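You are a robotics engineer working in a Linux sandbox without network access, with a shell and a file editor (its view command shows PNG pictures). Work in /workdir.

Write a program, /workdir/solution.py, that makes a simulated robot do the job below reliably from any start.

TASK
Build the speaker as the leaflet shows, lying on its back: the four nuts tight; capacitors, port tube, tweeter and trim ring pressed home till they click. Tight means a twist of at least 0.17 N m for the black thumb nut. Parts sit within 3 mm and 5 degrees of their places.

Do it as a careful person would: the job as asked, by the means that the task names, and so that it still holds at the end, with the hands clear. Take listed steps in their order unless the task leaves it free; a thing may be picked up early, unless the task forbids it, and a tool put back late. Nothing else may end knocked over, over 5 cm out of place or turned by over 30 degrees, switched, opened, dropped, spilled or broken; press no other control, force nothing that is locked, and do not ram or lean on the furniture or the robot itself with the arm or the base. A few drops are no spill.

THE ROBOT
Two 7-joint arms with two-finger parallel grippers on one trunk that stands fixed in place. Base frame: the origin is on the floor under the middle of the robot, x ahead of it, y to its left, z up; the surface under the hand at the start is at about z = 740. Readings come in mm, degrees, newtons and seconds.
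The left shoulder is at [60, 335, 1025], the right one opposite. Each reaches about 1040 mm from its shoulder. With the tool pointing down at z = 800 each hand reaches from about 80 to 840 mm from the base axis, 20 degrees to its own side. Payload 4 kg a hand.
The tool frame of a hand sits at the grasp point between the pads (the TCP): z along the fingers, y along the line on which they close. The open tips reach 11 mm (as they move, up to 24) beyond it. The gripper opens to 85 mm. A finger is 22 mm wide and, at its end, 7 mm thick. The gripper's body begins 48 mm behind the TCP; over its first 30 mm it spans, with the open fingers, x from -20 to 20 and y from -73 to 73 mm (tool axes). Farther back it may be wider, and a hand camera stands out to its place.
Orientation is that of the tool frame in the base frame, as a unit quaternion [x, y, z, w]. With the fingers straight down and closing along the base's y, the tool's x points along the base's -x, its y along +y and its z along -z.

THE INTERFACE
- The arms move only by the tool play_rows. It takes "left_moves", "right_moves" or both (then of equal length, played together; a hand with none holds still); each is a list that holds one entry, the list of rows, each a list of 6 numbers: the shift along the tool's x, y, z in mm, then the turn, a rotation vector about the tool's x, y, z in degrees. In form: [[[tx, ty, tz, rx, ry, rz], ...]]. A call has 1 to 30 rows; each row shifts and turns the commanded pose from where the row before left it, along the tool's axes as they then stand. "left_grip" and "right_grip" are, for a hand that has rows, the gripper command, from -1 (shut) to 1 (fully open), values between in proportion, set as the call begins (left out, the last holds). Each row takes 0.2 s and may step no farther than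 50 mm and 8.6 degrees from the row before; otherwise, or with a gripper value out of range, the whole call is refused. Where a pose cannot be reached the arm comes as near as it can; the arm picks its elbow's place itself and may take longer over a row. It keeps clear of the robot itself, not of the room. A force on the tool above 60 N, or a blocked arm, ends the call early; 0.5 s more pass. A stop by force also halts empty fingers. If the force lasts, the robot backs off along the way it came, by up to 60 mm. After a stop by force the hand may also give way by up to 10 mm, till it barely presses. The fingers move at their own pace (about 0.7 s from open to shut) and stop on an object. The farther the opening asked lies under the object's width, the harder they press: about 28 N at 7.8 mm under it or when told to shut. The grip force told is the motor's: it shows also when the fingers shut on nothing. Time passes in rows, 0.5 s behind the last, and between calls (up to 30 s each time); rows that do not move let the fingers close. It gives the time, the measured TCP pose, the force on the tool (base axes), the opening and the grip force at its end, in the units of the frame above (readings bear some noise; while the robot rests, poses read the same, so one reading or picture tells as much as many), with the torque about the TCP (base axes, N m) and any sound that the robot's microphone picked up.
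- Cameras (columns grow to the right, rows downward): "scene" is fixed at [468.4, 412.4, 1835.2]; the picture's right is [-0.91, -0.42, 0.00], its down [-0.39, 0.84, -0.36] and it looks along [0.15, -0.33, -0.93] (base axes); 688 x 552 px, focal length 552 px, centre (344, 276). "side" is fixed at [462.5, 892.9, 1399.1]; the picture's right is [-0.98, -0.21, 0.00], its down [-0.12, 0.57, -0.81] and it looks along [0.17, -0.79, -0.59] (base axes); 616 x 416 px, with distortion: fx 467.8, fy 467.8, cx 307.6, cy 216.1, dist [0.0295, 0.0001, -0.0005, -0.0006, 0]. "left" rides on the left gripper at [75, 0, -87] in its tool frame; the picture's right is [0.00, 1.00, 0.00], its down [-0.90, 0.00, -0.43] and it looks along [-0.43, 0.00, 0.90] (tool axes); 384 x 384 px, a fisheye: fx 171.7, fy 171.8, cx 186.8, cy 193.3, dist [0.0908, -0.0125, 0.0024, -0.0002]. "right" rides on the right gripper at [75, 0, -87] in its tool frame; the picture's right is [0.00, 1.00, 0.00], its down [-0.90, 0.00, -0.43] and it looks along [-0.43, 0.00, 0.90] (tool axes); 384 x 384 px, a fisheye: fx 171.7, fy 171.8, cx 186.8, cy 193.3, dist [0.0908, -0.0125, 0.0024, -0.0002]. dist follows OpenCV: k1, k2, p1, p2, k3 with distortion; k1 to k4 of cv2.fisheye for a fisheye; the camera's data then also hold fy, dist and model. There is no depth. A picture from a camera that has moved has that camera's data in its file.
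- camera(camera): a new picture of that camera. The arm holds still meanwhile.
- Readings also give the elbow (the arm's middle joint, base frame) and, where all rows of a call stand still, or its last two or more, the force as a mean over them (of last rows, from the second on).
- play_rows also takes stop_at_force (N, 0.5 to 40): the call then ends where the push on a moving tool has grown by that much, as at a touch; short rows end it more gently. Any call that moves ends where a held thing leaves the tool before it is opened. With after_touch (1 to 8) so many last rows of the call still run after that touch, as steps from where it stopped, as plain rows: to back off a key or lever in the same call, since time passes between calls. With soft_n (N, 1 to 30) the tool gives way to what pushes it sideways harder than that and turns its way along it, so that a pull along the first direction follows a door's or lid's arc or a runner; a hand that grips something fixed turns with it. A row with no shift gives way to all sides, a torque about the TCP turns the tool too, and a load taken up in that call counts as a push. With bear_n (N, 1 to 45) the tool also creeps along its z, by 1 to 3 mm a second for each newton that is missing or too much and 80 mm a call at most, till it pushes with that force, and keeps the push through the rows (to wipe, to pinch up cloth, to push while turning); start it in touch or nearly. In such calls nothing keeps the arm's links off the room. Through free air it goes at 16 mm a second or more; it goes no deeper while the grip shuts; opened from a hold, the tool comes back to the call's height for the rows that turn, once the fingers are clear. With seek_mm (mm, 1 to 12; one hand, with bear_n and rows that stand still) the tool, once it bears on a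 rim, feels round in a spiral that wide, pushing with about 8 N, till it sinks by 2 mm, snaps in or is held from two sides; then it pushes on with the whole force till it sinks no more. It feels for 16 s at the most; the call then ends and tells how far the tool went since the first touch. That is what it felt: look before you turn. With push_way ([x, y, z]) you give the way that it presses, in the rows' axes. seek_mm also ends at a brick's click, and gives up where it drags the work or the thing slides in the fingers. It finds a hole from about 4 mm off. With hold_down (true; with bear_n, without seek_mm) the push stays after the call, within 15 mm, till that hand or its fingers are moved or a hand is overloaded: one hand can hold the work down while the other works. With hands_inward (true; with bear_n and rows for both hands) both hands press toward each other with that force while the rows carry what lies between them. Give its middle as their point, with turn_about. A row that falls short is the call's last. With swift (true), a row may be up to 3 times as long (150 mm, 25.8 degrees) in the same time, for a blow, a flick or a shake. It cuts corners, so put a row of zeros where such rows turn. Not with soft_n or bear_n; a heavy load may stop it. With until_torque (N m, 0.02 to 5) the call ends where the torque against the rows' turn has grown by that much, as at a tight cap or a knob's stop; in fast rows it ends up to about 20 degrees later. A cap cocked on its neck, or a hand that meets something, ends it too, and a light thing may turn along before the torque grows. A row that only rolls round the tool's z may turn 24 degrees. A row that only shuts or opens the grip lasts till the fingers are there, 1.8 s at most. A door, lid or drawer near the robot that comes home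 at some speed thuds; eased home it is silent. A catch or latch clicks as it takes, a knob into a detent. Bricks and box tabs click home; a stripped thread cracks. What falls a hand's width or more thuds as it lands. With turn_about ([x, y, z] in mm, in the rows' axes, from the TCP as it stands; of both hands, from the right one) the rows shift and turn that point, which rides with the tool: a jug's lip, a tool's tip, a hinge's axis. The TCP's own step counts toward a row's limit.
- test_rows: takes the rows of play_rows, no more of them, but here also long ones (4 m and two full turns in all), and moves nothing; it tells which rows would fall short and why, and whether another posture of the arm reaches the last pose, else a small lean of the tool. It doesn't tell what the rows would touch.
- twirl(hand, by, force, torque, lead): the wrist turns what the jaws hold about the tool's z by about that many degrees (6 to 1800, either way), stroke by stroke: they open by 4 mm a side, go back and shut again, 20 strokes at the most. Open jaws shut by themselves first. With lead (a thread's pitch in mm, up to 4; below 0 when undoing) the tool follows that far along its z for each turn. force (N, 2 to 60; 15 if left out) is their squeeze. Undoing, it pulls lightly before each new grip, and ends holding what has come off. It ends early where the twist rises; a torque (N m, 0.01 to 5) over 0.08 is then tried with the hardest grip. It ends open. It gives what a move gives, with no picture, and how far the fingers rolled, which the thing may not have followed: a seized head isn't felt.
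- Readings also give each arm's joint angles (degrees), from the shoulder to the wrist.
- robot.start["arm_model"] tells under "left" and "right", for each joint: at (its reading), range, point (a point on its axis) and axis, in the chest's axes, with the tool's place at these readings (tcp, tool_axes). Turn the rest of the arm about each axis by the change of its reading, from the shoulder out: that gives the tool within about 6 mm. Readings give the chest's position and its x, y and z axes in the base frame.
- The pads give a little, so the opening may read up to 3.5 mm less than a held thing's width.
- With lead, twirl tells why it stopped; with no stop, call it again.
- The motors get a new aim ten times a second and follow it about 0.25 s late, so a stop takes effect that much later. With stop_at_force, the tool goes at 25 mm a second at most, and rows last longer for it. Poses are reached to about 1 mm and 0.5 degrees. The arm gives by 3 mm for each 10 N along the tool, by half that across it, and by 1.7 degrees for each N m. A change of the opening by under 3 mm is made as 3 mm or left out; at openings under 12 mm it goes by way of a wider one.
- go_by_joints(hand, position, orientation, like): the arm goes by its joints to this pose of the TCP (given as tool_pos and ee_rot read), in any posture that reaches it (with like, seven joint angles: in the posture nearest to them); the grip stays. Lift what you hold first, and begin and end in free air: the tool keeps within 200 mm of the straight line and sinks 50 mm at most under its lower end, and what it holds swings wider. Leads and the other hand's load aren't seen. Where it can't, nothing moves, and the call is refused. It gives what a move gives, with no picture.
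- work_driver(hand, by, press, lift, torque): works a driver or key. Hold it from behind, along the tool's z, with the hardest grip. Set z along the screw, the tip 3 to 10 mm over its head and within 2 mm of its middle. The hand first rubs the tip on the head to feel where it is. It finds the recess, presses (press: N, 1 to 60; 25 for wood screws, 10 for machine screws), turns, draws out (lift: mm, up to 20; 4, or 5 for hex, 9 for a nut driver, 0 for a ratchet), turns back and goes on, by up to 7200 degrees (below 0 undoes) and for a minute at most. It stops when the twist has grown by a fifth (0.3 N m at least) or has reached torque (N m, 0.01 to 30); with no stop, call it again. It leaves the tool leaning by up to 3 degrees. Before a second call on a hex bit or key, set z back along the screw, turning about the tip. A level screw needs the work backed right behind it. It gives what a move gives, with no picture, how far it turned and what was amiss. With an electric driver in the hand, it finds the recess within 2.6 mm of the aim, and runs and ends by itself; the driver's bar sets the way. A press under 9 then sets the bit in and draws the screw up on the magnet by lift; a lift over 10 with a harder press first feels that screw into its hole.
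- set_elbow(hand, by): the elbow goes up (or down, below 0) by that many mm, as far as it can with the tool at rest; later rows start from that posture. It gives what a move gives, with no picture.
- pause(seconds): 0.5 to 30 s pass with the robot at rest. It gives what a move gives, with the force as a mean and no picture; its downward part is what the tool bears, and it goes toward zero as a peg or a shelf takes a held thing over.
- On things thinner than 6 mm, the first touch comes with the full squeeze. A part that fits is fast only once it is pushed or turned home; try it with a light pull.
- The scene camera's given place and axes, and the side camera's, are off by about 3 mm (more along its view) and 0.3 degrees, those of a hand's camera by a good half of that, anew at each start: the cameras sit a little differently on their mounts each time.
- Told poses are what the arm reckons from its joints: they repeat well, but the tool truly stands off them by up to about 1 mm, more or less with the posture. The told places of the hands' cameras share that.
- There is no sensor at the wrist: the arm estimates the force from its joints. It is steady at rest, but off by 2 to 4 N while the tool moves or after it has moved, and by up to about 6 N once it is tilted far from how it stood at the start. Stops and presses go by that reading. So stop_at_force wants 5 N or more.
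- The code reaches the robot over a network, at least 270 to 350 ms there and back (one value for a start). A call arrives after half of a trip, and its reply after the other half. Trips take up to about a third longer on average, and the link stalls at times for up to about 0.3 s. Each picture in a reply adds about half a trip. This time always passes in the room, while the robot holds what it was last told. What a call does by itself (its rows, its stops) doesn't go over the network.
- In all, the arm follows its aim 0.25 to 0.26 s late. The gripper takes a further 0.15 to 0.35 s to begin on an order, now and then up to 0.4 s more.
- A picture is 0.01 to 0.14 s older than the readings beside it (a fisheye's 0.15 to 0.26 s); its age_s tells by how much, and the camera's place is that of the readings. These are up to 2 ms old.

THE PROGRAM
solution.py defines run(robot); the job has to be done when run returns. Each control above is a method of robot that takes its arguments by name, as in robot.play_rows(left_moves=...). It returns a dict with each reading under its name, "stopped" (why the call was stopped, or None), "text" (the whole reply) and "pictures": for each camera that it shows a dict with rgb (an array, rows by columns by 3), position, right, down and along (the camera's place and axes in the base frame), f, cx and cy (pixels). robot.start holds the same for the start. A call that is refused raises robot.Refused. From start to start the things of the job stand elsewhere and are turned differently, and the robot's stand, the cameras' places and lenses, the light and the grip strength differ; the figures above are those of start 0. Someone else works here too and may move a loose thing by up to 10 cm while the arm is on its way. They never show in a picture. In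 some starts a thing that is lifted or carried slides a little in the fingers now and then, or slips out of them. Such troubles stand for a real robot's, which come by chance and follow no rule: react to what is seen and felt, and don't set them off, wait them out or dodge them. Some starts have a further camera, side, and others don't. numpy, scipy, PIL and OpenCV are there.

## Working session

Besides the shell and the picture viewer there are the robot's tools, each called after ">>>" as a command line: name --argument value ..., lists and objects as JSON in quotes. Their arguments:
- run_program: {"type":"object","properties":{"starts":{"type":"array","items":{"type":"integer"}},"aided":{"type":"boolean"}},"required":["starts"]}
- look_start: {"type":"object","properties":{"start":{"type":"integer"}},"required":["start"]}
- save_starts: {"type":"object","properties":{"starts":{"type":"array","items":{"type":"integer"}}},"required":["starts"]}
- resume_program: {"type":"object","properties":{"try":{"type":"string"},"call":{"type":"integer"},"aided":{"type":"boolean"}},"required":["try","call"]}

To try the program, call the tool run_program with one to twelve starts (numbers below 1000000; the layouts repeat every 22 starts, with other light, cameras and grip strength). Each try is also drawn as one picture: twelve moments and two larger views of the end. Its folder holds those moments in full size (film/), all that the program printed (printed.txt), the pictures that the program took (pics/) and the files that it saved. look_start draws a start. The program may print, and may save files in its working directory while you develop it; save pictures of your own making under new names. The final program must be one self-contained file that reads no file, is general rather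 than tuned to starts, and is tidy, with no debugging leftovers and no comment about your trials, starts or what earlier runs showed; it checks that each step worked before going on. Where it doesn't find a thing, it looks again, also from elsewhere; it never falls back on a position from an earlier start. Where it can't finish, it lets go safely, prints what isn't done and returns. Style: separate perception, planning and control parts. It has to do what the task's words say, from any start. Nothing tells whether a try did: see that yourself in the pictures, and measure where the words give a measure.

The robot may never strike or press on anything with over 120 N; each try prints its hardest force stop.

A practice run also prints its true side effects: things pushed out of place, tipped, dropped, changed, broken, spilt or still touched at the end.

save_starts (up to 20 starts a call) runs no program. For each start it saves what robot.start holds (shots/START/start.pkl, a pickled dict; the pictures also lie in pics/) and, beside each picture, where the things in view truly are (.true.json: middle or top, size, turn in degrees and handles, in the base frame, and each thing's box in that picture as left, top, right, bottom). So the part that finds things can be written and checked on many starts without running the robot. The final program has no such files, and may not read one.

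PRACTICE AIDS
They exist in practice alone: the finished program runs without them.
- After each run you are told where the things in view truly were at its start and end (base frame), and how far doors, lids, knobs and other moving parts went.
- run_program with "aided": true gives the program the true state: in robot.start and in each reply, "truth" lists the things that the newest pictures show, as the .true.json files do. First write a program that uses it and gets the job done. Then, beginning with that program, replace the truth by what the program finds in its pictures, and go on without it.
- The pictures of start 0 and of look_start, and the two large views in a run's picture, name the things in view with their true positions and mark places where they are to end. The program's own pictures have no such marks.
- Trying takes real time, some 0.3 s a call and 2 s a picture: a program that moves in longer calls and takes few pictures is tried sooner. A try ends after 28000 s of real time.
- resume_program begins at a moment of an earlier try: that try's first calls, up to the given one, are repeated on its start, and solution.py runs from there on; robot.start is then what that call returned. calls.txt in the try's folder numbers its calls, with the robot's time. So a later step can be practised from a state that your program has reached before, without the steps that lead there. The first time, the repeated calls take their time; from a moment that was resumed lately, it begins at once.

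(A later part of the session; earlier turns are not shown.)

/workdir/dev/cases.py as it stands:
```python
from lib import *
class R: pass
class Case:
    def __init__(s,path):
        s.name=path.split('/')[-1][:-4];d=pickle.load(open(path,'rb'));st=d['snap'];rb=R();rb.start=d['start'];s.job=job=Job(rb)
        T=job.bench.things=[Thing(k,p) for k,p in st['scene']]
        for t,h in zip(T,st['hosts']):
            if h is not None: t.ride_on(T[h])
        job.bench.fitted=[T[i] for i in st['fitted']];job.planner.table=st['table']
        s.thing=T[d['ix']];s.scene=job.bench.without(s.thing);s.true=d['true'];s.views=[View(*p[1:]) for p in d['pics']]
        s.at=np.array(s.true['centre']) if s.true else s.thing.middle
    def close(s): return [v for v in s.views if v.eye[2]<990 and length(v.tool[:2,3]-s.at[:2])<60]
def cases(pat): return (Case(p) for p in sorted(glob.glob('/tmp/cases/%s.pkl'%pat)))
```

```bash
cd /workdir; cat src/3_planning.py
```

```text
# ======================================================================================
# Planning
# ======================================================================================

@dataclass(frozen=True)
class Hold:
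    """How a part is handled."""
    point: tuple  # where the fingertips reach, in its frame
    headings: tuple  # the ways the hand may face there; None for any
    leans: tuple  # of the hand, in order of liking
    width: float  # openings: on the part,
    gape: float  # before taking it,
    release: float  # after letting go,
    stance: float  # and for pressing on it
    top: float  # the level that is pressed on
    entry: float  # heights over its seat: where it first meets the work,
    drop: float = 0.0  # and where it is let go


LEANS = (10, 18, 26, 34, 42)
HOLDS = {
    'board': Hold((*POST, 3.5), (180, 150, 210), (0, 10, 20, 30), 8, 26, 18, 0, 20.3, 14),
    'capacitor': Hold((0, 0, 10), None, (0, *LEANS), 16, 32, 24, 0, 24, 8.3),
    'coil': Hold((0, 0, 2.5), None, (0, *LEANS), 31.5, 46, 37, 14, 16, 19),
    'pad': Hold((0, 0, 12), (0, 180), (6, 14, 22, 30), 19, 48, 36, 12, 23.3, 8, 1),
    'brace': Hold((0, 0, 4), (90, 270), (10, 0, 20, 30), 12, 28, 22, 0, 30, 35),
    'dowel': Hold((0, 0, 12), None, LEANS, 8, 22, 16, 0, 30, 20, 9.5),
    'baffle': Hold((5.7, 0, 1.2), (90, 270), (0, 10, 20), 37, 50, 48, 12, 12, 20),
    'nut': Hold((0, 0, 2.5), None, (0, 10, 20, 30), 23.5, 36, 32, 12, 14, 8),
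    'tweeter': Hold((0, 0, 15), None, LEANS, 51.4, 68, 60, 32, 32, 23, 9.5),
    'port': Hold((0, 0, 33), None, LEANS, 39, 56, 48, 24, 54.5, 45, 13.5),
    'woofer': Hold((0, 0, 43), None, LEANS, 22, 40, 34, 0, 67, 44.5),
    'ring': Hold((0, -52.8, 1.5), None, (0, *LEANS), 15, 32, 22, 85, 12, 4.5, 3),
}
WAISTS = {  # where a toppled part can be pinched: x and z in its frame, and its width there
    'board': ((-25, 1, 70), (25, 1, 70)), 'capacitor': ((0, 13, 16),), 'coil': ((0, 8, 31.5),),
    'pad': ((0, 12.5, 33.4),), 'brace': ((0, 15, 12),), 'dowel': ((0, 17, 8),), 'nut': ((0, 8, 23.5),),
    'tweeter': ((0, 27.5, 51.4),), 'port': ((0, 49.5, 39),), 'woofer': ((0, 54, 22), (0, 15, 58)),
}
ALOFT = TABLE + 240
FOAM_SQUEEZE = 0.55
PAD_CANT = 8  # beside a wall the hand is tilted sideways by this much, so that its linkage clears the wall
RING_CHORD = 13  # off its middle by this much, the open fingertips stand on the ring's ridge
CAMERA = np.array([75.0, 0.0, -87.0])
CAMERA_HOUSING = np.array(list(product(np.linspace(40, 100, 5), np.linspace(-35, 35, 6), (-76, -100, -125))))
WRIST = np.array([(*turn(z=angle)[:2, 0] * 48, z) for angle in range(0, 360, 20) for z in range(-150, -360, -15)])
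BULK = np.array([(100, 0, -76), (-37, 0, -68), (-48, 0, -150)])  # the corners that come lowest when the hand leans


def pointing(heading, lean=0.0):
    """The tool pointing down, its camera toward the heading and its fingers leaning that way."""
    return turn(z=heading) @ turn(x=180) @ turn(y=lean)


def canted(angle, hold):
    """A sideways tilt of the tool about its fingertips."""
    return shift(z=fingertip(hold.width)) @ turn(x=angle) @ shift(z=-fingertip(hold.width))


def heading_of(tool):
    return azimuth(tool[:3, 1]) + 90


def leans_far(tool):
    return not -5 < np.degrees(np.arcsin(tool[2, 0])) < 45


@lru_cache(64)
def hand_points(opening):
    return np.vstack(hand_blocks(opening) + [CAMERA_HOUSING, WRIST])


def clearance(points, things, slack=0.0):
    """The least distance of the points from the table and, with some slack, from the things; up to 20 mm."""
    least = min(20.0, 4 * (points[:, 2].min() - TABLE))
    for thing in things:
        if least < 0:
            break
        near = points[length(points - thing.middle) < thing.shape.size + least]
        if len(near):
            least = min(least, thing.distance(near).min() + slack)
    return least


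class Reach:
    """What one arm can reach."""

    def __init__(self, start, side):
        model = start['arm_model'][side]
        joints = np.array(model['point'])
        self.shoulder = start['chest position'] + joints[1] @ np.array(start['chest axes'])
        self.forearm = length(joints[5] - joints[3])
        self.span = length(joints[3] - joints[1]) + self.forearm
        self.hand = length(model['tcp'] - joints[5])
        self.outward = np.sign(self.shoulder[1])
        self.home = shift(470, 440 * self.outward, 960) @ pointing(0)

    def to_wrist(self, tool):
        return apply(tool, [0, 0, -self.hand]) - self.shoulder

    def spare(self, tool):
        return self.span - length(self.to_wrist(tool))

    def roll(self, tool):
        """The heading of the hand from the line of the arm; the wrist cannot roll through 180."""
        return wrap(heading_of(tool) - azimuth(self.to_wrist(tool)))

    def bend(self, tool):
        """The angle between the forearm and the hand, with the elbow up."""
        away = self.to_wrist(tool)
        cosine = (away @ away + self.forearm ** 2 - (self.span - self.forearm) ** 2) / (2 * length(away) * self.forearm)
        return angle_between(apply(turn(*np.degrees(np.arccos(cosine)) * unit(np.cross(UP, away))), away), tool[:3, 2])

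    def allows(self, tool, lift=0.0):
        """Whether the hand can be there and rise by the lift, with an easy wrist and off the other arm's side."""
        lifted = shift(z=lift) @ tool
        return (8 < self.spare(tool) < self.span - 400 and self.spare(lifted) > 4
                and abs(self.roll(tool)) < (135 if leans_far(tool) else 152)
                and self.bend(tool) > 25 and self.bend(lifted) < 112
                and min(apply(tool, [[0, 0, 0], [0, 0, -self.hand]])[:, 1] * self.outward) > -230)

    def drawn_in(self, tool, spare):
        """The pose, moved level toward the shoulder if need be to have that much reach to spare."""
        away = self.to_wrist(tool)
        excess = length(away[:2]) - np.sqrt(max((self.span - spare) ** 2 - away[2] ** 2, 0))
        return shift(*-max(excess, 0) * unit(away[:2])) @ tool

    def between(self, start, end, shares):
        """Poses on the straight way between two, with the wrist rolling the way that it can."""
        ends = []
        for tool in (start, end):
            heading = azimuth(self.to_wrist(tool)) + self.roll(tool)
            ends.append(np.r_[tool[:3, 3], heading, turn_of(inv(pointing(heading)) @ tool)])
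        blends = ends[0] + np.outer(shares, ends[1] - ends[0])
        return [shift(*b[:3]) @ pointing(b[3]) @ turn(*b[4:]) for b in blends]


def effort(poses, pace):
    """For each pose of a path, how many rows it takes to get there."""
    steps = [inv(a) @ b for a, b in zip(poses, poses[1:])]
    return np.cumsum([0] + [max(length(s[:3, 3]) / pace, length(turn_of(s)) / 8, 1e-6) for s in steps])


def straight_path(reach, start, end, pace):
    count = int(np.ceil(effort(reach.between(start, end, np.linspace(0, 1, 9)), pace)[-1]))
    return reach.between(start, end, np.arange(1, count + 1) / count)


def clear_path(reach, start, end, body, relief, headroom, floor, pace):
    """A path up, across and down on which the body (points in the tool frame) stays over the relief."""
    shares = np.linspace(0, 1, 61)
    poses = reach.between(start, end, shares)
    need = []
    for pose in poses:
        points = apply(pose, body)
        need.append(pose[2, 3] + (np.maximum(relief.under(points) + headroom, floor) - points[:, 2]).max())
    run = length((end - start)[:2, 3]) + length(turn_of(inv(start) @ end))
    need = np.maximum(need, min(start[2, 3], end[2, 3]))
    need = np.minimum(np.maximum.accumulate(np.maximum(need, start[2, 3])),
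                      np.maximum.accumulate(np.maximum(need, end[2, 3])[::-1])[::-1])
    need[0], need[-1] = max(need[0], start[2, 3]), max(need[-1], end[2, 3])
    heights = (need - np.maximum(run * abs(shares[:, None] - shares) - 10, 0)).max(1)

    def lifted(at):
        return [reach.drawn_in(shift(z=z - pose[2, 3]) @ pose, 2)
                for pose, z in zip(reach.between(start, end, at), np.interp(at, shares, heights))]

    rows = effort(lifted(shares), pace)
    across = lifted(np.interp(np.linspace(0, rows[-1], int(np.ceil(rows[-1])) + 1), rows, shares))
    up = straight_path(reach, start, across[0], 0.7 * pace) if across[0][2, 3] > start[2, 3] + 0.01 else []
    down = straight_path(reach, across[-1], end, 0.7 * pace) if across[-1][2, 3] > end[2, 3] + 0.01 else []
    return up + across[1:] + across[-1:] * bool(down) + down


def grasps(part):
    """Ways to hold an upright part: the tool's pose in its frame, and how little that way is liked."""
    hold = HOLDS[part.kind]
    for (rank, lean), heading in product(enumerate(hold.leans), hold.headings or range(0, 360, 15)):
        corner = shift(z=11 * np.sin(np.radians(lean)))
        at = shift(*hold.point) @ turn(z=heading) if hold.headings else turn(z=heading) @ shift(*hold.point)
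        yield corner @ at @ pointing(0, lean) @ shift(z=-fingertip(hold.width)), rank


def pinches(part, rest):
    """Ways to pinch a toppled part that let the hand lay it down in one of its rests, the best liked first.

    Each is: how little it is liked, the hold, the tool's pose in the part's frame, and the twin of the rest it ends in."""
    usual, shape, found = HOLDS[part.kind], part.shape, []
    lying, resting = shift(z=-part.points[:, 2].min()) @ part.pose, shape.resting(shape.rests[rest])
    ends = shape.twins + [shape.resting(turn(y=tilt)) for tilt in shape.brinks]
    lines = [(twin @ shift(x, 0, z) @ turn(z=usual.headings[0] if usual.headings else 0), width)
             for (x, z, width), twin in product(WAISTS[part.kind], shape.twins)]
    if shape.repeats or rest == part.rest:
        lines += [(shift(z=shape.height / 2) @ turn(x=90 * s), shape.height) for s in SIGNS]
    for line, width in lines:
        hold = replace(usual, width=width * (FOAM_SQUEEZE if part.kind == 'pad' else 1), gape=width + 14, release=width + 8)
        slant = abs((lying @ line)[2, 1])
        if slant > 0.55:
            continue
        if rest == part.rest:
            twins = [max(shape.twins, key=lambda t: (resting @ t)[2, :3] @ lying[2, :3])]
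        else:
            level = (t for t in ends if abs((resting @ t @ line)[2, 1]) < 0.01)
            twins = {tuple((resting @ t)[2].round(2)): t for t in level}.values()
        tips = [(11 * s, (hold.gape / 2 + 7) * t, fingertip(hold.width)) for s in SIGNS for t in SIGNS]
        for twin, angle in product(twins, range(0, 360, 10)):
            frames = [pose @ line @ turn(y=angle) for pose in (lying, resting @ twin)]
            flatness = 1 + max(frame[2, 2] for frame in frames)
            for aside, depth in product(range(-8, 9, 2), (2, 4, 7, 11)) if flatness < 0.7 else ():
                offset = shift(aside, 0, depth - fingertip(hold.width))
                if all(apply(f @ offset, tips)[:, 2].min() > 0.3 and apply(f @ offset, BULK)[:, 2].min() > 10 for f in frames):
                    rank = 10 / min(depth, 11 - abs(aside)) + 8 * slant + 4 * flatness
                    found.append((rank, hold, line @ turn(y=angle) @ offset, twin))
    return sorted(found, key=lambda pinch: pinch[0])


def spins(pose, count=24):
    """The pose turned all round the upright line through its origin."""
    return [twisted(pose, np.array([0, 0, 0, 0, 0, 360 * k / count]), pose[:3, 3]) for k in range(count)]


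@dataclass
class Move:
    """An arm takes a part with a grasp (the tool in the part's frame) and brings it to a goal."""
    arm: object
    part: Thing
    hold: Hold
    grasp: np.ndarray
    goal: np.ndarray
    cant: float = 0.0  # how far the hand is tilted sideways until it has shut on the part
    final: bool = False  # whether the goal is the part's seat

    @property
    def taking(self):
        return self.part.pose @ self.grasp @ canted(self.cant, self.hold)


class Planner:
    """Chooses arms and poses for what stands on the bench."""

    def __init__(self, arms, bench):
        self.arms, self.bench = arms, bench
        self.table = None
        self.whim = 0.0  # the roll of the wrist that is liked best; it is varied after a setback
        self.slack = 0.0  # by how much the fingers may brush what lies beside a part

    def mark_table(self):
        """The table surely reaches as far as the kit is spread on it."""
        self.table = cv2.convexHull(np.vstack([t.points[:, :2] for t in self.bench.things]).astype(np.float32))

    def awkwardness(self, arm, tool, points, things, lift, roll=0.0, slack=0.0):
        """A cost for having the hand (its points) at a pose; infinite where it cannot be."""
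        if not arm.reach.allows(tool, lift):
            return np.inf
        room = clearance(apply(tool, points), things, slack)
        if room < 0:
            return np.inf
        return 12 / (room + 1.5) + abs(arm.reach.roll(tool) - roll - self.whim) / 90 + max(0, 25 - arm.reach.spare(tool)) / 12

    def easiest(self, arms, tools, opening, things, lift, roll=0.0):
        """The cost, arm and pose of the least awkward of these poses."""
        points = hand_points(opening)
        return min(((self.awkwardness(arm, tool, points, things, lift, roll) + arm.parked / 2, arm, tool)
                    for arm, tool in product(arms, tools)), key=lambda option: option[0])

    def path(self, arm, goal, opening):
        body = np.vstack([hand_points(round(arm.opening)), hand_points(opening)])
        relief = Relief(self.bench.without(arm.load), 14)
        if not arm.load:
            return clear_path(arm.reach, arm.aim, goal, body, relief, 20, TABLE + 80, 46)
        body = np.vstack([body, apply(arm.load.local, arm.load.shape.points)])
        return clear_path(arm.reach, arm.aim, goal, body, relief, 20, TABLE + 45, 36)

    @staticmethod
    def aloft(arm, tool):
        """An upright pose high over the given one."""
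        return arm.reach.drawn_in(shift(*tool[:2, 3], ALOFT) @ pointing(heading_of(tool)), 20)

    def viewpoint(self, eye, arms):
        """An arm and a pose that bring its camera to this place, or as near it as can be, looking down."""
        tools = [shift(*eye) @ pointing(heading, 20) @ shift(*-CAMERA) for heading in range(0, 360, 30)]
        arm, tool = min(product(arms, tools), key=lambda o: (
            abs(o[0].reach.roll(o[1])) + 90 * o[0].parked + 2 * max(0, 20 - o[0].reach.spare(o[1]))))
        return arm, arm.reach.drawn_in(tool, 15)

    def raised(self, tool, opening, gap=12):
        """The pose, lifted if need be so that the hand is that far over all that stands under it."""
        hand = apply(tool, hand_points(opening))
        return shift(z=max((Relief(self.bench.things, 4).under(hand) + gap - hand[:, 2]).max(), 0)) @ tool

    def approach(self, arm, goal):
        """A short path to a pose nearby and lower down: straight if there is room, else across and then down."""
        paths = [straight_path(arm.reach, arm.aim, goal, pace) for pace in (8, 30)]
        hand = np.vstack([apply(pose, hand_points(round(arm.opening))) for pose in paths[0]])
        if clearance(hand, self.bench.things) > 3:
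            return paths[1]
        corner = shift(z=arm.aim[2, 3] - goal[2, 3]) @ goal
        return straight_path(arm.reach, arm.aim, corner, 30) + [corner] + straight_path(arm.reach, corner, goal, 20)

    def circle(self, arm, spot, height):
        """Poses over a spot that show it from four sides."""
        headings = azimuth(spot - arm.reach.shoulder) + arm.reach.outward * np.array([120, 40, -40, -120])
        tools = (arm.reach.drawn_in(shift(*spot[:2], height) @ pointing(heading), 25) for heading in headings)
        return [arm.reach.drawn_in(self.raised(tool, 85, 25), 10) for tool in tools]

    def placing(self, arm, part, hold, grasp, goals, drop=0.0):
        """The cost and the goal of the easiest way to set down a part that is held with this grasp."""
        cost, _, tool = self.easiest([arm], [shift(z=drop) @ goal @ grasp for goal in goals], hold.release,
                                     self.bench.without(part), max(TABLE + 120 - goals[0][2, 3], 30), 60 * (part.kind == 'nut'))
        return cost, shift(z=-drop) @ tool @ inv(grasp)

    def can_place(self, arm, goal, most, drop=0.0):
        """Whether the hand can make up for how its load has swung in the fingers, by so many degrees at most."""
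        part, move = arm.load, arm.move
        swing = length(turn_of(part.local @ move.grasp))
        return swing < 3 or swing < most and self.placing(arm, part, move.hold, inv(part.local), [goal], drop)[0] < np.inf

    def move(self, part, goals, drop=0.0, square=False):
        """The easiest move of an upright part to one of the goals, or None. A square grasp has the tool along its axis."""
        hold, others = HOLDS[part.kind], self.bench.without(part)
        points = np.vstack([hand_points(hold.width), hand_points(hold.gape)])
        least, best, placings = np.inf, None, {}
        cants = PAD_CANT * np.array([0, 1, -1, 2, -2] if part.kind == 'pad' else [0])
        for cant, (grasp, rank), arm in product(cants, grasps(part), self.arms):
            cost = rank + abs(cant) / 2
            if cost >= least or (square and grasp[2, 2] > -0.999):
                continue
            cost += self.awkwardness(arm, part.pose @ grasp @ canted(cant, hold), points, others, 70, slack=self.slack)
            if cost >= least:
                continue
            key = arm, (grasp if hold.headings else grasp[2]).round(2).tobytes()
            if key not in placings:
                extra, goal = self.placing(arm, part, hold, grasp, goals, drop)
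                placings[key] = extra, goal @ grasp
            if cost + placings[key][0] < least:
                least, best = cost + placings[key][0], Move(arm, part, hold, grasp, placings[key][1] @ inv(grasp), cant)
        return best

    def seating(self, part, seat):
        """A move that takes the part straight to its seat, or None."""
        if part.kind == 'pad':
            cabinet = self.bench.first('cabinet').pose
            side = np.sign(apply(inv(cabinet), seat[:3, 3])[1])
            seat = twisted(seat, np.r_[0, 0, 2, PAD_CANT * side * cabinet[:3, 0]], seat[:3, 3])
        goals = [seat @ spin for spin in spins(np.eye(4), part.shape.repeats or 24)]
        move = self.move(part, goals, HOLDS[part.kind].drop, square=part.kind == 'nut')
        return move and replace(move, final=True)

    def free_spots(self, part, toward, wish):
        """Places on the table with room for the part; first those on its way that have the wished room to spare."""
        grid, others = table_grid(WORK_AREA, 25, TABLE).reshape(-1, 3), self.bench.without(part)
        grid = grid[Relief(others, 0).under(grid) < TABLE + 1]
        room = np.min([length(grid[:, None, :2] - t.points[:, :2]).min(1) for t in others], axis=0) - part.shape.size
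        inland = np.array([cv2.pointPolygonTest(self.table, tuple(spot[:2]), True) for spot in grid])
        cost = length(grid - part.middle) + length(grid - toward) + 8 * np.maximum(wish - room, 0)
        return [grid[k] for k in np.argsort(cost) if room[k] > 8 and inland[k] > 35]

    def relay(self, part, seat):
        """A move to a place on the table from which the part can go straight to its seat, or None."""
        start, spots = part.local, self.free_spots(part, seat[:3, 3], 35)
        if not (spots and self.move(part, [goal for spot in spots[::8] for goal in spins(shift(*spot), 4)])):
            return None
        for spot in spots:
            goals = []
            for goal in spins(shift(*spot), 6 if part.shape.repeats else 1):
                part.pose = goal
                if self.seating(part, seat):
                    goals += [goal] if part.shape.repeats else spins(goal)
            part.local = start
            move = goals and self.move(part, goals)
            if move:
                return move
        return None

    def takings(self, part, options):
        """Those of the pinches that an arm can make, each as its cost, the arm and the pinch."""
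        others = self.bench.without(part)
        for pinch, arm in product(options, self.arms):
            rank, hold, grasp, _ = pinch
            tool, points = part.pose @ grasp, hand_points(hold.gape)
            cost = rank + self.awkwardness(arm, tool, points, others, 90, slack=self.slack)
            if cost < np.inf and clearance(apply(tool, points), [part]) > 0:
                yield cost, arm, pinch

    def handy_poses(self, part, rest):
        """Poses on the table in one of the part's rests from which it can be brought nearer to upright."""
        spots, start, shape = [], part.local, part.shape
        for spot in self.free_spots(part, self.bench.work.middle, 70):
            if len(spots) < 24 and all(length(spot - other) > 45 for other in spots):
                spots.append(spot)
        places = [spun for spot in spots for spun in spins(shift(*spot), 12)]
        handy = places
        for stage in range(rest):
            resting = part.pose = shape.resting(shape.rests[stage + 1])
            onward, ends, handy = pinches(part, stage), handy, []
            onward = onward[::len(onward) // 40 + 1]
            able = {(arm, id(pinch)) for arm, pinch in product(self.arms, onward) if self.can_lay(arm, part, pinch, ends)}
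            for place in places:
                part.pose = place @ resting
                if any((arm, id(pinch)) in able for _, arm, pinch in self.takings(part, onward)):
                    handy.append(part.pose)
        part.local = start
        return handy

    def can_lay(self, arm, part, pinch, poses):
        _, hold, grasp, twin = pinch
        others, points = self.bench.without(part), hand_points(hold.release)
        return any(self.awkwardness(arm, pose @ twin @ grasp, points, others, 120) < np.inf for pose in poses)

    def righting(self, part):
        """A move that brings a toppled part nearer to upright, or else lays it down more handily, or None."""
        for rest in range(max(part.rest - 1, 0), part.rest + 1):
            least, best = np.inf, None
            takings = list(islice(self.takings(part, pinches(part, rest)), 150))
            poses = takings and self.handy_poses(part, rest)
            for cost, arm, (rank, hold, grasp, twin) in takings if poses else ():
                if rank + 2 > least:
                    break
                if cost < least:
                    extra, goal = self.placing(arm, part, hold, grasp, [pose @ twin for pose in poses])
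                    if cost + extra < least:
                        least, best = cost + extra, Move(arm, part, hold, grasp, goal)
            if best:
                return best
        return None

    def advance(self, part, seat):
        """A move of the part that brings it to its seat, or a step nearer, or None."""
        move = None if part.rest else self.seating(part, seat) or self.relay(part, seat)
        return move or (self.righting(part) if part.shape.falls else None)

    def clearing(self, part, seat):
        """A move that takes away the nearest of the loose parts that hem a part in, or None."""
        def gap(thing):
            return thing.distance(part.points).min()

        bench = self.bench
        loose = (t for t in bench.without(part) if t.kind in HOLDS and t.kind != 'baffle' and not (t.host or t.rest))
        near = sorted((t for t in loose if gap(t) < 90), key=gap)
        things, bench.things = bench.things, bench.without(*near)
        helps = near and self.advance(part, seat)
        bench.things = things
        for other in near if helps else ():
            spots = [spot for spot in self.free_spots(other, bench.work.middle, 35)
                     if length(spot - part.middle) > part.shape.size + other.shape.size + 100]
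            move = self.move(other, [goal for spot in spots[:8] for goal in spins(shift(*spot), 12)]) if spots else None
            if move:
                return move
        return None

    def next_move(self, part, seat):
        """What to do next to get a part to its seat, or None."""
        for self.slack in (0.0, 3.0):
            move = self.advance(part, seat) or self.clearing(part, seat)
            if move:
                break
        self.slack = 0.0
        return move

    def press(self, part, attempt):
        """An arm and a pose whose fingertips rest on the part; further attempts face other ways."""
        hold = HOLDS[part.kind]
        ring = part.kind == 'ring'
        spot = apply(part.pose, [*((0, 0) if ring else hold.point[:2]), hold.top])
        tools = [shift(*spot) @ pointing(heading, lean) @ shift(RING_CHORD * ring * (-1) ** attempt + 11 * bool(lean), 0, -fingertip(hold.stance))
                 for lean in (0, 8, 16) for heading in range(0, 360, 15)]
        for count in (24, 48, 72):
            cost, arm, tool = self.easiest(self.arms, tools[:count], hold.stance, self.bench.without(part),
                                           max(TABLE + 120 - spot[2], 30), (0, 90, -60, 45)[attempt % 4])
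            if cost < np.inf:
                return arm, tool
        return None

    def pull(self):
        """The least shift of the speaker that lets an upright hand reach every stud, or None."""
        cabinet = self.bench.first('cabinet')
        around = [t for t in self.bench.without(cabinet) if t not in self.bench.fitted]
        for offset in sorted(product(range(-120, 41, 4), range(-100, 101, 4)), key=length):
            pose = shift(*offset) @ cabinet.pose
            spare = min(max(arm.reach.spare(pose @ shift(*at, 150) @ pointing(0)) for arm in self.arms) for at in STUDS)
            if offset == (0, 0) and spare > 7:
                return None
            if spare > 12 and clearance(apply(shift(z=5) @ pose, cabinet.shape.points), around) > 6:
                return shift(*offset)
        return None
```

```bash
cd /workdir; cat src/4_control.py; cat src/debug.py; cat dev/cases.py; cat dev/x_drop.py
```

```text
# ======================================================================================
# Control
# ======================================================================================

STILL = [0.0] * 6
TOUCH_FORCE = 5
EASY_POSTURE = [10, 45, 0, 75, 0, 60, 0]
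GIVE = 0.85  # mm by which the commanded pose sinks below the tool for each newton that it bears on


class Setback(Exception):
    """A step did not go as planned; it may be tried again."""


class Lost(Setback):
    """A thing has to be looked for again."""

    def __init__(self, thing, trouble='is not where it should be'):
        super().__init__(f'the {thing.kind} {trouble}')
        self.thing = thing


class Arm:
    """One arm with its gripper and camera. pose is where the tool is, aim where it was told to be."""

    def __init__(self, robot, side):
        self.robot, self.side = robot, side
        self.reach = Reach(robot.start, side)
        self.mount = np.eye(4)
        self.load = self.move = self.taken_from = None
        self.parked = self.clicked = self.tangled = False
        self.read(robot.start)
        self.aim = self.pose

    def ask(self, control, **arguments):
        try:
            reply = getattr(self.robot, control)(**arguments)
        except self.robot.Refused as refusal:
            self.aim = self.pose
            raise Setback(f'the robot refused: {refusal}') from refusal
        self.clicked |= any(sound in str(reply.get('heard')) for sound in ('snap', 'click'))
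        return reply

    def read(self, reply):
        self.pose = shift(*reply[self.side + '_tool_pos'])
        self.pose[:3, :3] = Rotation.from_quat(reply[self.side + '_ee_rot']).as_matrix()
        self.force = np.array(reply[self.side + '_force'])
        self.opening = reply[self.side + '_opening']
        self.stopped = reply.get('stopped') or ''
        self.tangled |= reply[self.side + '_joint angles'][5] < 0 and not leans_far(self.pose)

    def play(self, rows, opening=None, **options):
        if opening is not None:
            options[self.side + '_grip'] = float(opening / 42.5 - 1)
        for k in range(0, len(rows), 30):
            options[self.side + '_moves'] = [np.array(rows[k:k + 30], float).tolist()]
            self.read(self.ask('play_rows', **options))
            if self.stopped:
                self.aim = self.pose
                break
        if self.load and ('left the tool' in self.stopped or self.opening < 3):
            raise Lost(self.unload(None))

    def take_on(self, move):
        """The fingers have shut on the part of this move, which has lined up with them."""
        part = move.part
        self.load, self.move, self.taken_from = part, move, part.pose
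        part.haunts.append(part.pose)
        part.ride_on(self)
        local = canted(move.cant, move.hold) @ part.local
        part.local = shift(y=-apply(local @ move.grasp, [0, 0, fingertip(move.hold.width)])[1]) @ local
        part.shape = SHAPES.get('held ' + part.kind, part.shape)

    def unload(self, host):
        part, self.load = self.load, None
        part.shape = SHAPES[part.kind]
        part.ride_on(host)
        return part

    def follow(self, poses, settle=0, **options):
        steps = [inv(a) @ b for a, b in zip([self.aim] + poses, poses)]
        self.aim = poses[-1]
        self.play([np.r_[s[:3, 3], turn_of(s)] for s in steps] + [STILL] * settle, **options)

    def miss(self, goal):
        return length((self.pose - goal)[:3, 3]) + 2 * length(turn_of(inv(goal) @ self.pose))

    def go_along(self, poses, opening=None):
        """Moves through free air and checks that the tool got there."""
        self.follow(poses, settle=2, opening=opening)
        if self.stopped:
            raise Setback(f'the {self.side} arm was stopped on its way')
        if 3 < self.miss(poses[-1]) < 40:
            self.aim = self.pose
            self.follow(straight_path(self.reach, self.aim, poses[-1], 20), settle=2)
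        if self.miss(poses[-1]) > 6:
            self.aim, self.tangled = self.pose, True
            raise Setback(f'the {self.side} arm fell short')
        self.aim = self.reach.between(self.aim, self.pose, [0.5])[0]

    def go(self, goal, pace=30, opening=None):
        self.go_along(straight_path(self.reach, self.aim, goal, pace), opening)

    def feel_down(self, goal, pace=3, force=TOUCH_FORCE, up=UP):
        """Lines up over the goal and goes down to it; True if it touched something first."""
        over = shift(*up * max(self.aim[2, 3] - goal[2, 3] - 1, 0) / up[2]) @ goal
        path = straight_path(self.reach, self.aim, over, pace) + straight_path(self.reach, over, goal, pace)
        self.follow(path, stop_at_force=force)
        return bool(self.stopped)

    def rise(self, height):
        """Straight up, by as much of the height as the arm can reach."""
        while height > 10 and self.reach.spare(shift(z=height) @ self.pose) < 2:
            height -= 5
        self.follow(straight_path(self.reach, self.aim, shift(z=height) @ self.pose, 48), settle=2)
        self.aim = self.pose

    def grip(self, opening):
        self.play([STILL], opening)

    def bear(self, force, rows=(STILL,) * 10, **options):
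        """Presses straight down while it plays the rows."""
        self.play(rows, bear_n=force, push_way=(-self.aim[2, :3]).tolist(), **options)
        if not self.stopped:
            self.aim = shift(z=-GIVE * max(self.force[2], 0)) @ self.pose

    def seek(self, force, width):
        """Feels round for the hole that the held part stands on the rim of, and presses it in."""
        self.bear(force, [STILL] * 2, seek_mm=width)

    def jiggle(self, radius):
        """Rubs once round a small circle with a light push, keeping the hand's bearing."""
        ring = [(0, 0, 0), *(radius * turn(z=angle)[:3, 0] for angle in range(0, 361, 30)), (0, 0, 0)]
        self.bear(TOUCH_FORCE, [np.r_[step @ self.aim[:3, :3], 0, 0, 0] for step in np.diff(ring, axis=0)] + [STILL] * 8)

    def roll(self, angle, lead):
        """Turns what is held about the tool's axis, following a thread."""
        count = int(abs(angle) / 20)
        self.follow([self.aim @ shift(z=lead * a / 360) @ turn(z=a) for a in np.linspace(0, angle, count + 1)[1:]])

    def twirl(self, **options):
        """Turns a nut stroke by stroke; gives how far the fingers rolled."""
        reply = self.ask('twirl', hand=self.side, **options)
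        self.read(reply)
        self.aim = self.pose
        return reply['fingers rolled']

    def untangle(self, goals):
        """Goes by the joints into an easy posture, at the first of these poses in free air that allows it."""
        for goal in goals:
            self.tangled = False
            try:
                self.read(self.ask('go_by_joints', hand=self.side, position=goal[:3, 3].tolist(), like=EASY_POSTURE,
                                   orientation=Rotation.from_matrix(goal[:3, :3]).as_quat().tolist()))
            except Setback:
                continue
            self.aim = self.pose
            if not self.tangled:
                break

    def look(self):
        return View(self.ask('camera', camera=self.side)['pictures'][self.side], self.pose, self.opening, self.mount)




# ---- development logging (not part of the final program)
import pickle, time, traceback, builtins, sys
import os, re
START = int((re.findall(r'start(\d+)', os.getcwd()) or [-1])[-1])
JOBS = []
_init = Job.__init__
def _init2(s, r): JOBS.append(s); _init(s, r)
Job.__init__ = _init2
def _state(job):
    T = job.bench.things
    ix = lambda h: T.index(h) if h in T else None
    return dict(scene=[(t.kind, t.pose) for t in T], hosts=[ix(t.host) for t in T], fitted=[ix(t) for t in job.bench.fitted],
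                mounts=[a.mount for a in job.arms], loads=[ix(a.load) for a in job.arms], parked=[a.parked for a in job.arms], table=job.planner.table)
def _restore(job, st):
    T = job.bench.things = [Thing(k, p) for k, p in st['scene']]
    for t, h in zip(T, st['hosts']):
        if h is not None: t.ride_on(T[h])
    job.bench.fitted = [T[i] for i in st['fitted']]; job.planner.table = st['table']
    for a, m, l, p in zip(job.arms, st['mounts'], st['loads'], st['parked']):
        a.mount, a.parked = m, p
        if l is not None: a.load = T[l]; T[l].ride_on(a)
class Spy:
    def __init__(s, robot):
        s.r, s.start, s.Refused, s.log, s.snaps, s.clock = robot, robot.start, robot.Refused, [], [], robot.start.get('clock', 0)
    def __getattr__(s, name):
        def call(**kw):
            st = _state(JOBS[0])
            r = getattr(s.r, name)(**kw)
            s.clock = r.get('clock', s.clock)
            s.log.append((name, kw, r)); s.snaps.append(st)
            if r.get('heard') and 'snap' not in str(r['heard']): print('  HEARD', r['heard'])
            if 'left the tool' in str(r.get('stopped')): print('  SLIPPED OUT')
            return r
        return call
_run, _step = run, Job.step
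def print(*a):
    open('notes.txt', 'a').write('%d %.0fs ' % (len(SPY.log), SPY.clock) + ' '.join(map(str, a)) + '\n')
def _logged_step(job, *a):
    print('STEP', STEPS.index(a), a[0])
    return _step(job, *a)
Job.step = _logged_step
def run(robot):
    global SPY
    SPY = Spy(robot); t0 = time.time()
    try:
        if RESUME:
            old = pickle.load(open('/workdir/runs/%s/log.pkl' % RESUME[0], 'rb'))
            SPY.start = {**old['start'], **robot.pause(seconds=.5)}
            job = Job(SPY); _restore(job, old['snaps'][RESUME[1]]); del old
            if 'experiment' in globals(): experiment(job)
            for k in RESUME[2]: job.step(*STEPS[k])
        elif 'experiment' in globals() and START in EXP_STARTS: experiment(Job(SPY))
        else:
            _run(SPY)
    except Exception:
        print('CRASH', traceback.format_exc())
    print('END real %.0f cpu %.0f' % (time.time() - t0, time.process_time()))
    pickle.dump(dict(start=SPY.start, log=SPY.log, snaps=SPY.snaps + [_state(JOBS[0])]), open('log.pkl', 'wb'))
from lib import *
class R: pass
class Case:
        s.name=path.split('/')[-1][:-4];d=pickle.load(open(path,'rb'));st=d['snap'];rb=R();rb.start=d['start'];s.job=job=Job(rb)
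        T=job.bench.things=[Thing(k,p) for k,p in st['scene']]
        for t,h in zip(T,st['hosts']):
            if h is not None: t.ride_on(T[h])
        job.bench.fitted=[T[i] for i in st['fitted']];job.planner.table=st['table']
        s.thing=T[d['ix']];s.scene=job.bench.without(s.thing);s.true=d['true'];s.views=[View(*p[1:]) for p in d['pics']]
        s.at=np.array(s.true['centre']) if s.true else s.thing.middle
    def close(s): return [v for v in s.views if v.eye[2]<990 and length(v.tool[:2,3]-s.at[:2])<60]
def cases(pat): return (Case(p) for p in sorted(glob.glob('/tmp/cases/%s.pkl'%pat)))
# forced slips: a part is let fall once, some rows into its first carry to the seat; failed steps are skipped
EXP_STARTS = ()
WHIMS = WHIMS[:6]
_insert, _dropped = Job.insert, []
_rng = np.random.default_rng(START)
def _dropping(job, arm, host, goal):
    part = arm.load
    if part not in _dropped and _rng.uniform() < DROP_P.get(part.kind, 0):
        hover = max(HOLDS[part.kind].entry + 13, TABLE + 90 - (host.pose @ goal)[2, 3])
        path = job.planner.path(arm, shift(z=hover) @ host.pose @ goal @ inv(part.local), round(arm.opening))
        k = min(int(_rng.integers(3, 9)), len(path) - 1)
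        arm.follow(path[:k])
        _dropped.append(part); print('DROP', part.kind, part.middle.round())
        arm.unload(None); arm.follow(path[k:k + 3], opening=arm.opening + (5 if part.kind != 'pad' else 20))
        raise Lost(part)
    _dropped.append(part)
    return _insert(job, arm, host, goal)
Job.insert = _dropping
_locate = Job.locate
def _told(job, thing):
    try: _locate(job, thing)
    finally:
        tr = [t for e in SPY.log[-40:] for t in e[2].get('truth') or [] if thing.kind in t['name']][::-1]
        print('  TRUE', [(t['centre'], t.get('tilt')) for t in sorted(tr, key=lambda t: length(t['centre'] - thing.middle))[:1]])
Job.locate = _told
_step2 = Job.step
def _going_on(job, kind, *a):
    host = job.bench.first(a[0])
    part = (max if kind == 'nut' else min)([t for t in job.bench.things if t.kind == kind and t not in job.bench.fitted], key=lambda t: length(t.middle - host.middle))
    try: _step2(job, kind, *a)
    except Setback as e:
        print('FAILED', kind, e)
        if kind in ('board', 'baffle', 'woofer') or any(arm.load for arm in job.arms): raise
        job.lost = []; job.bench.fitted.append(part); job.recover()
Job.step = _going_on
DROP_P = {**dict.fromkeys(HOLDS, 0.5), "capacitor": .35, "dowel": .3, "nut": .35, "pad": .3}
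```

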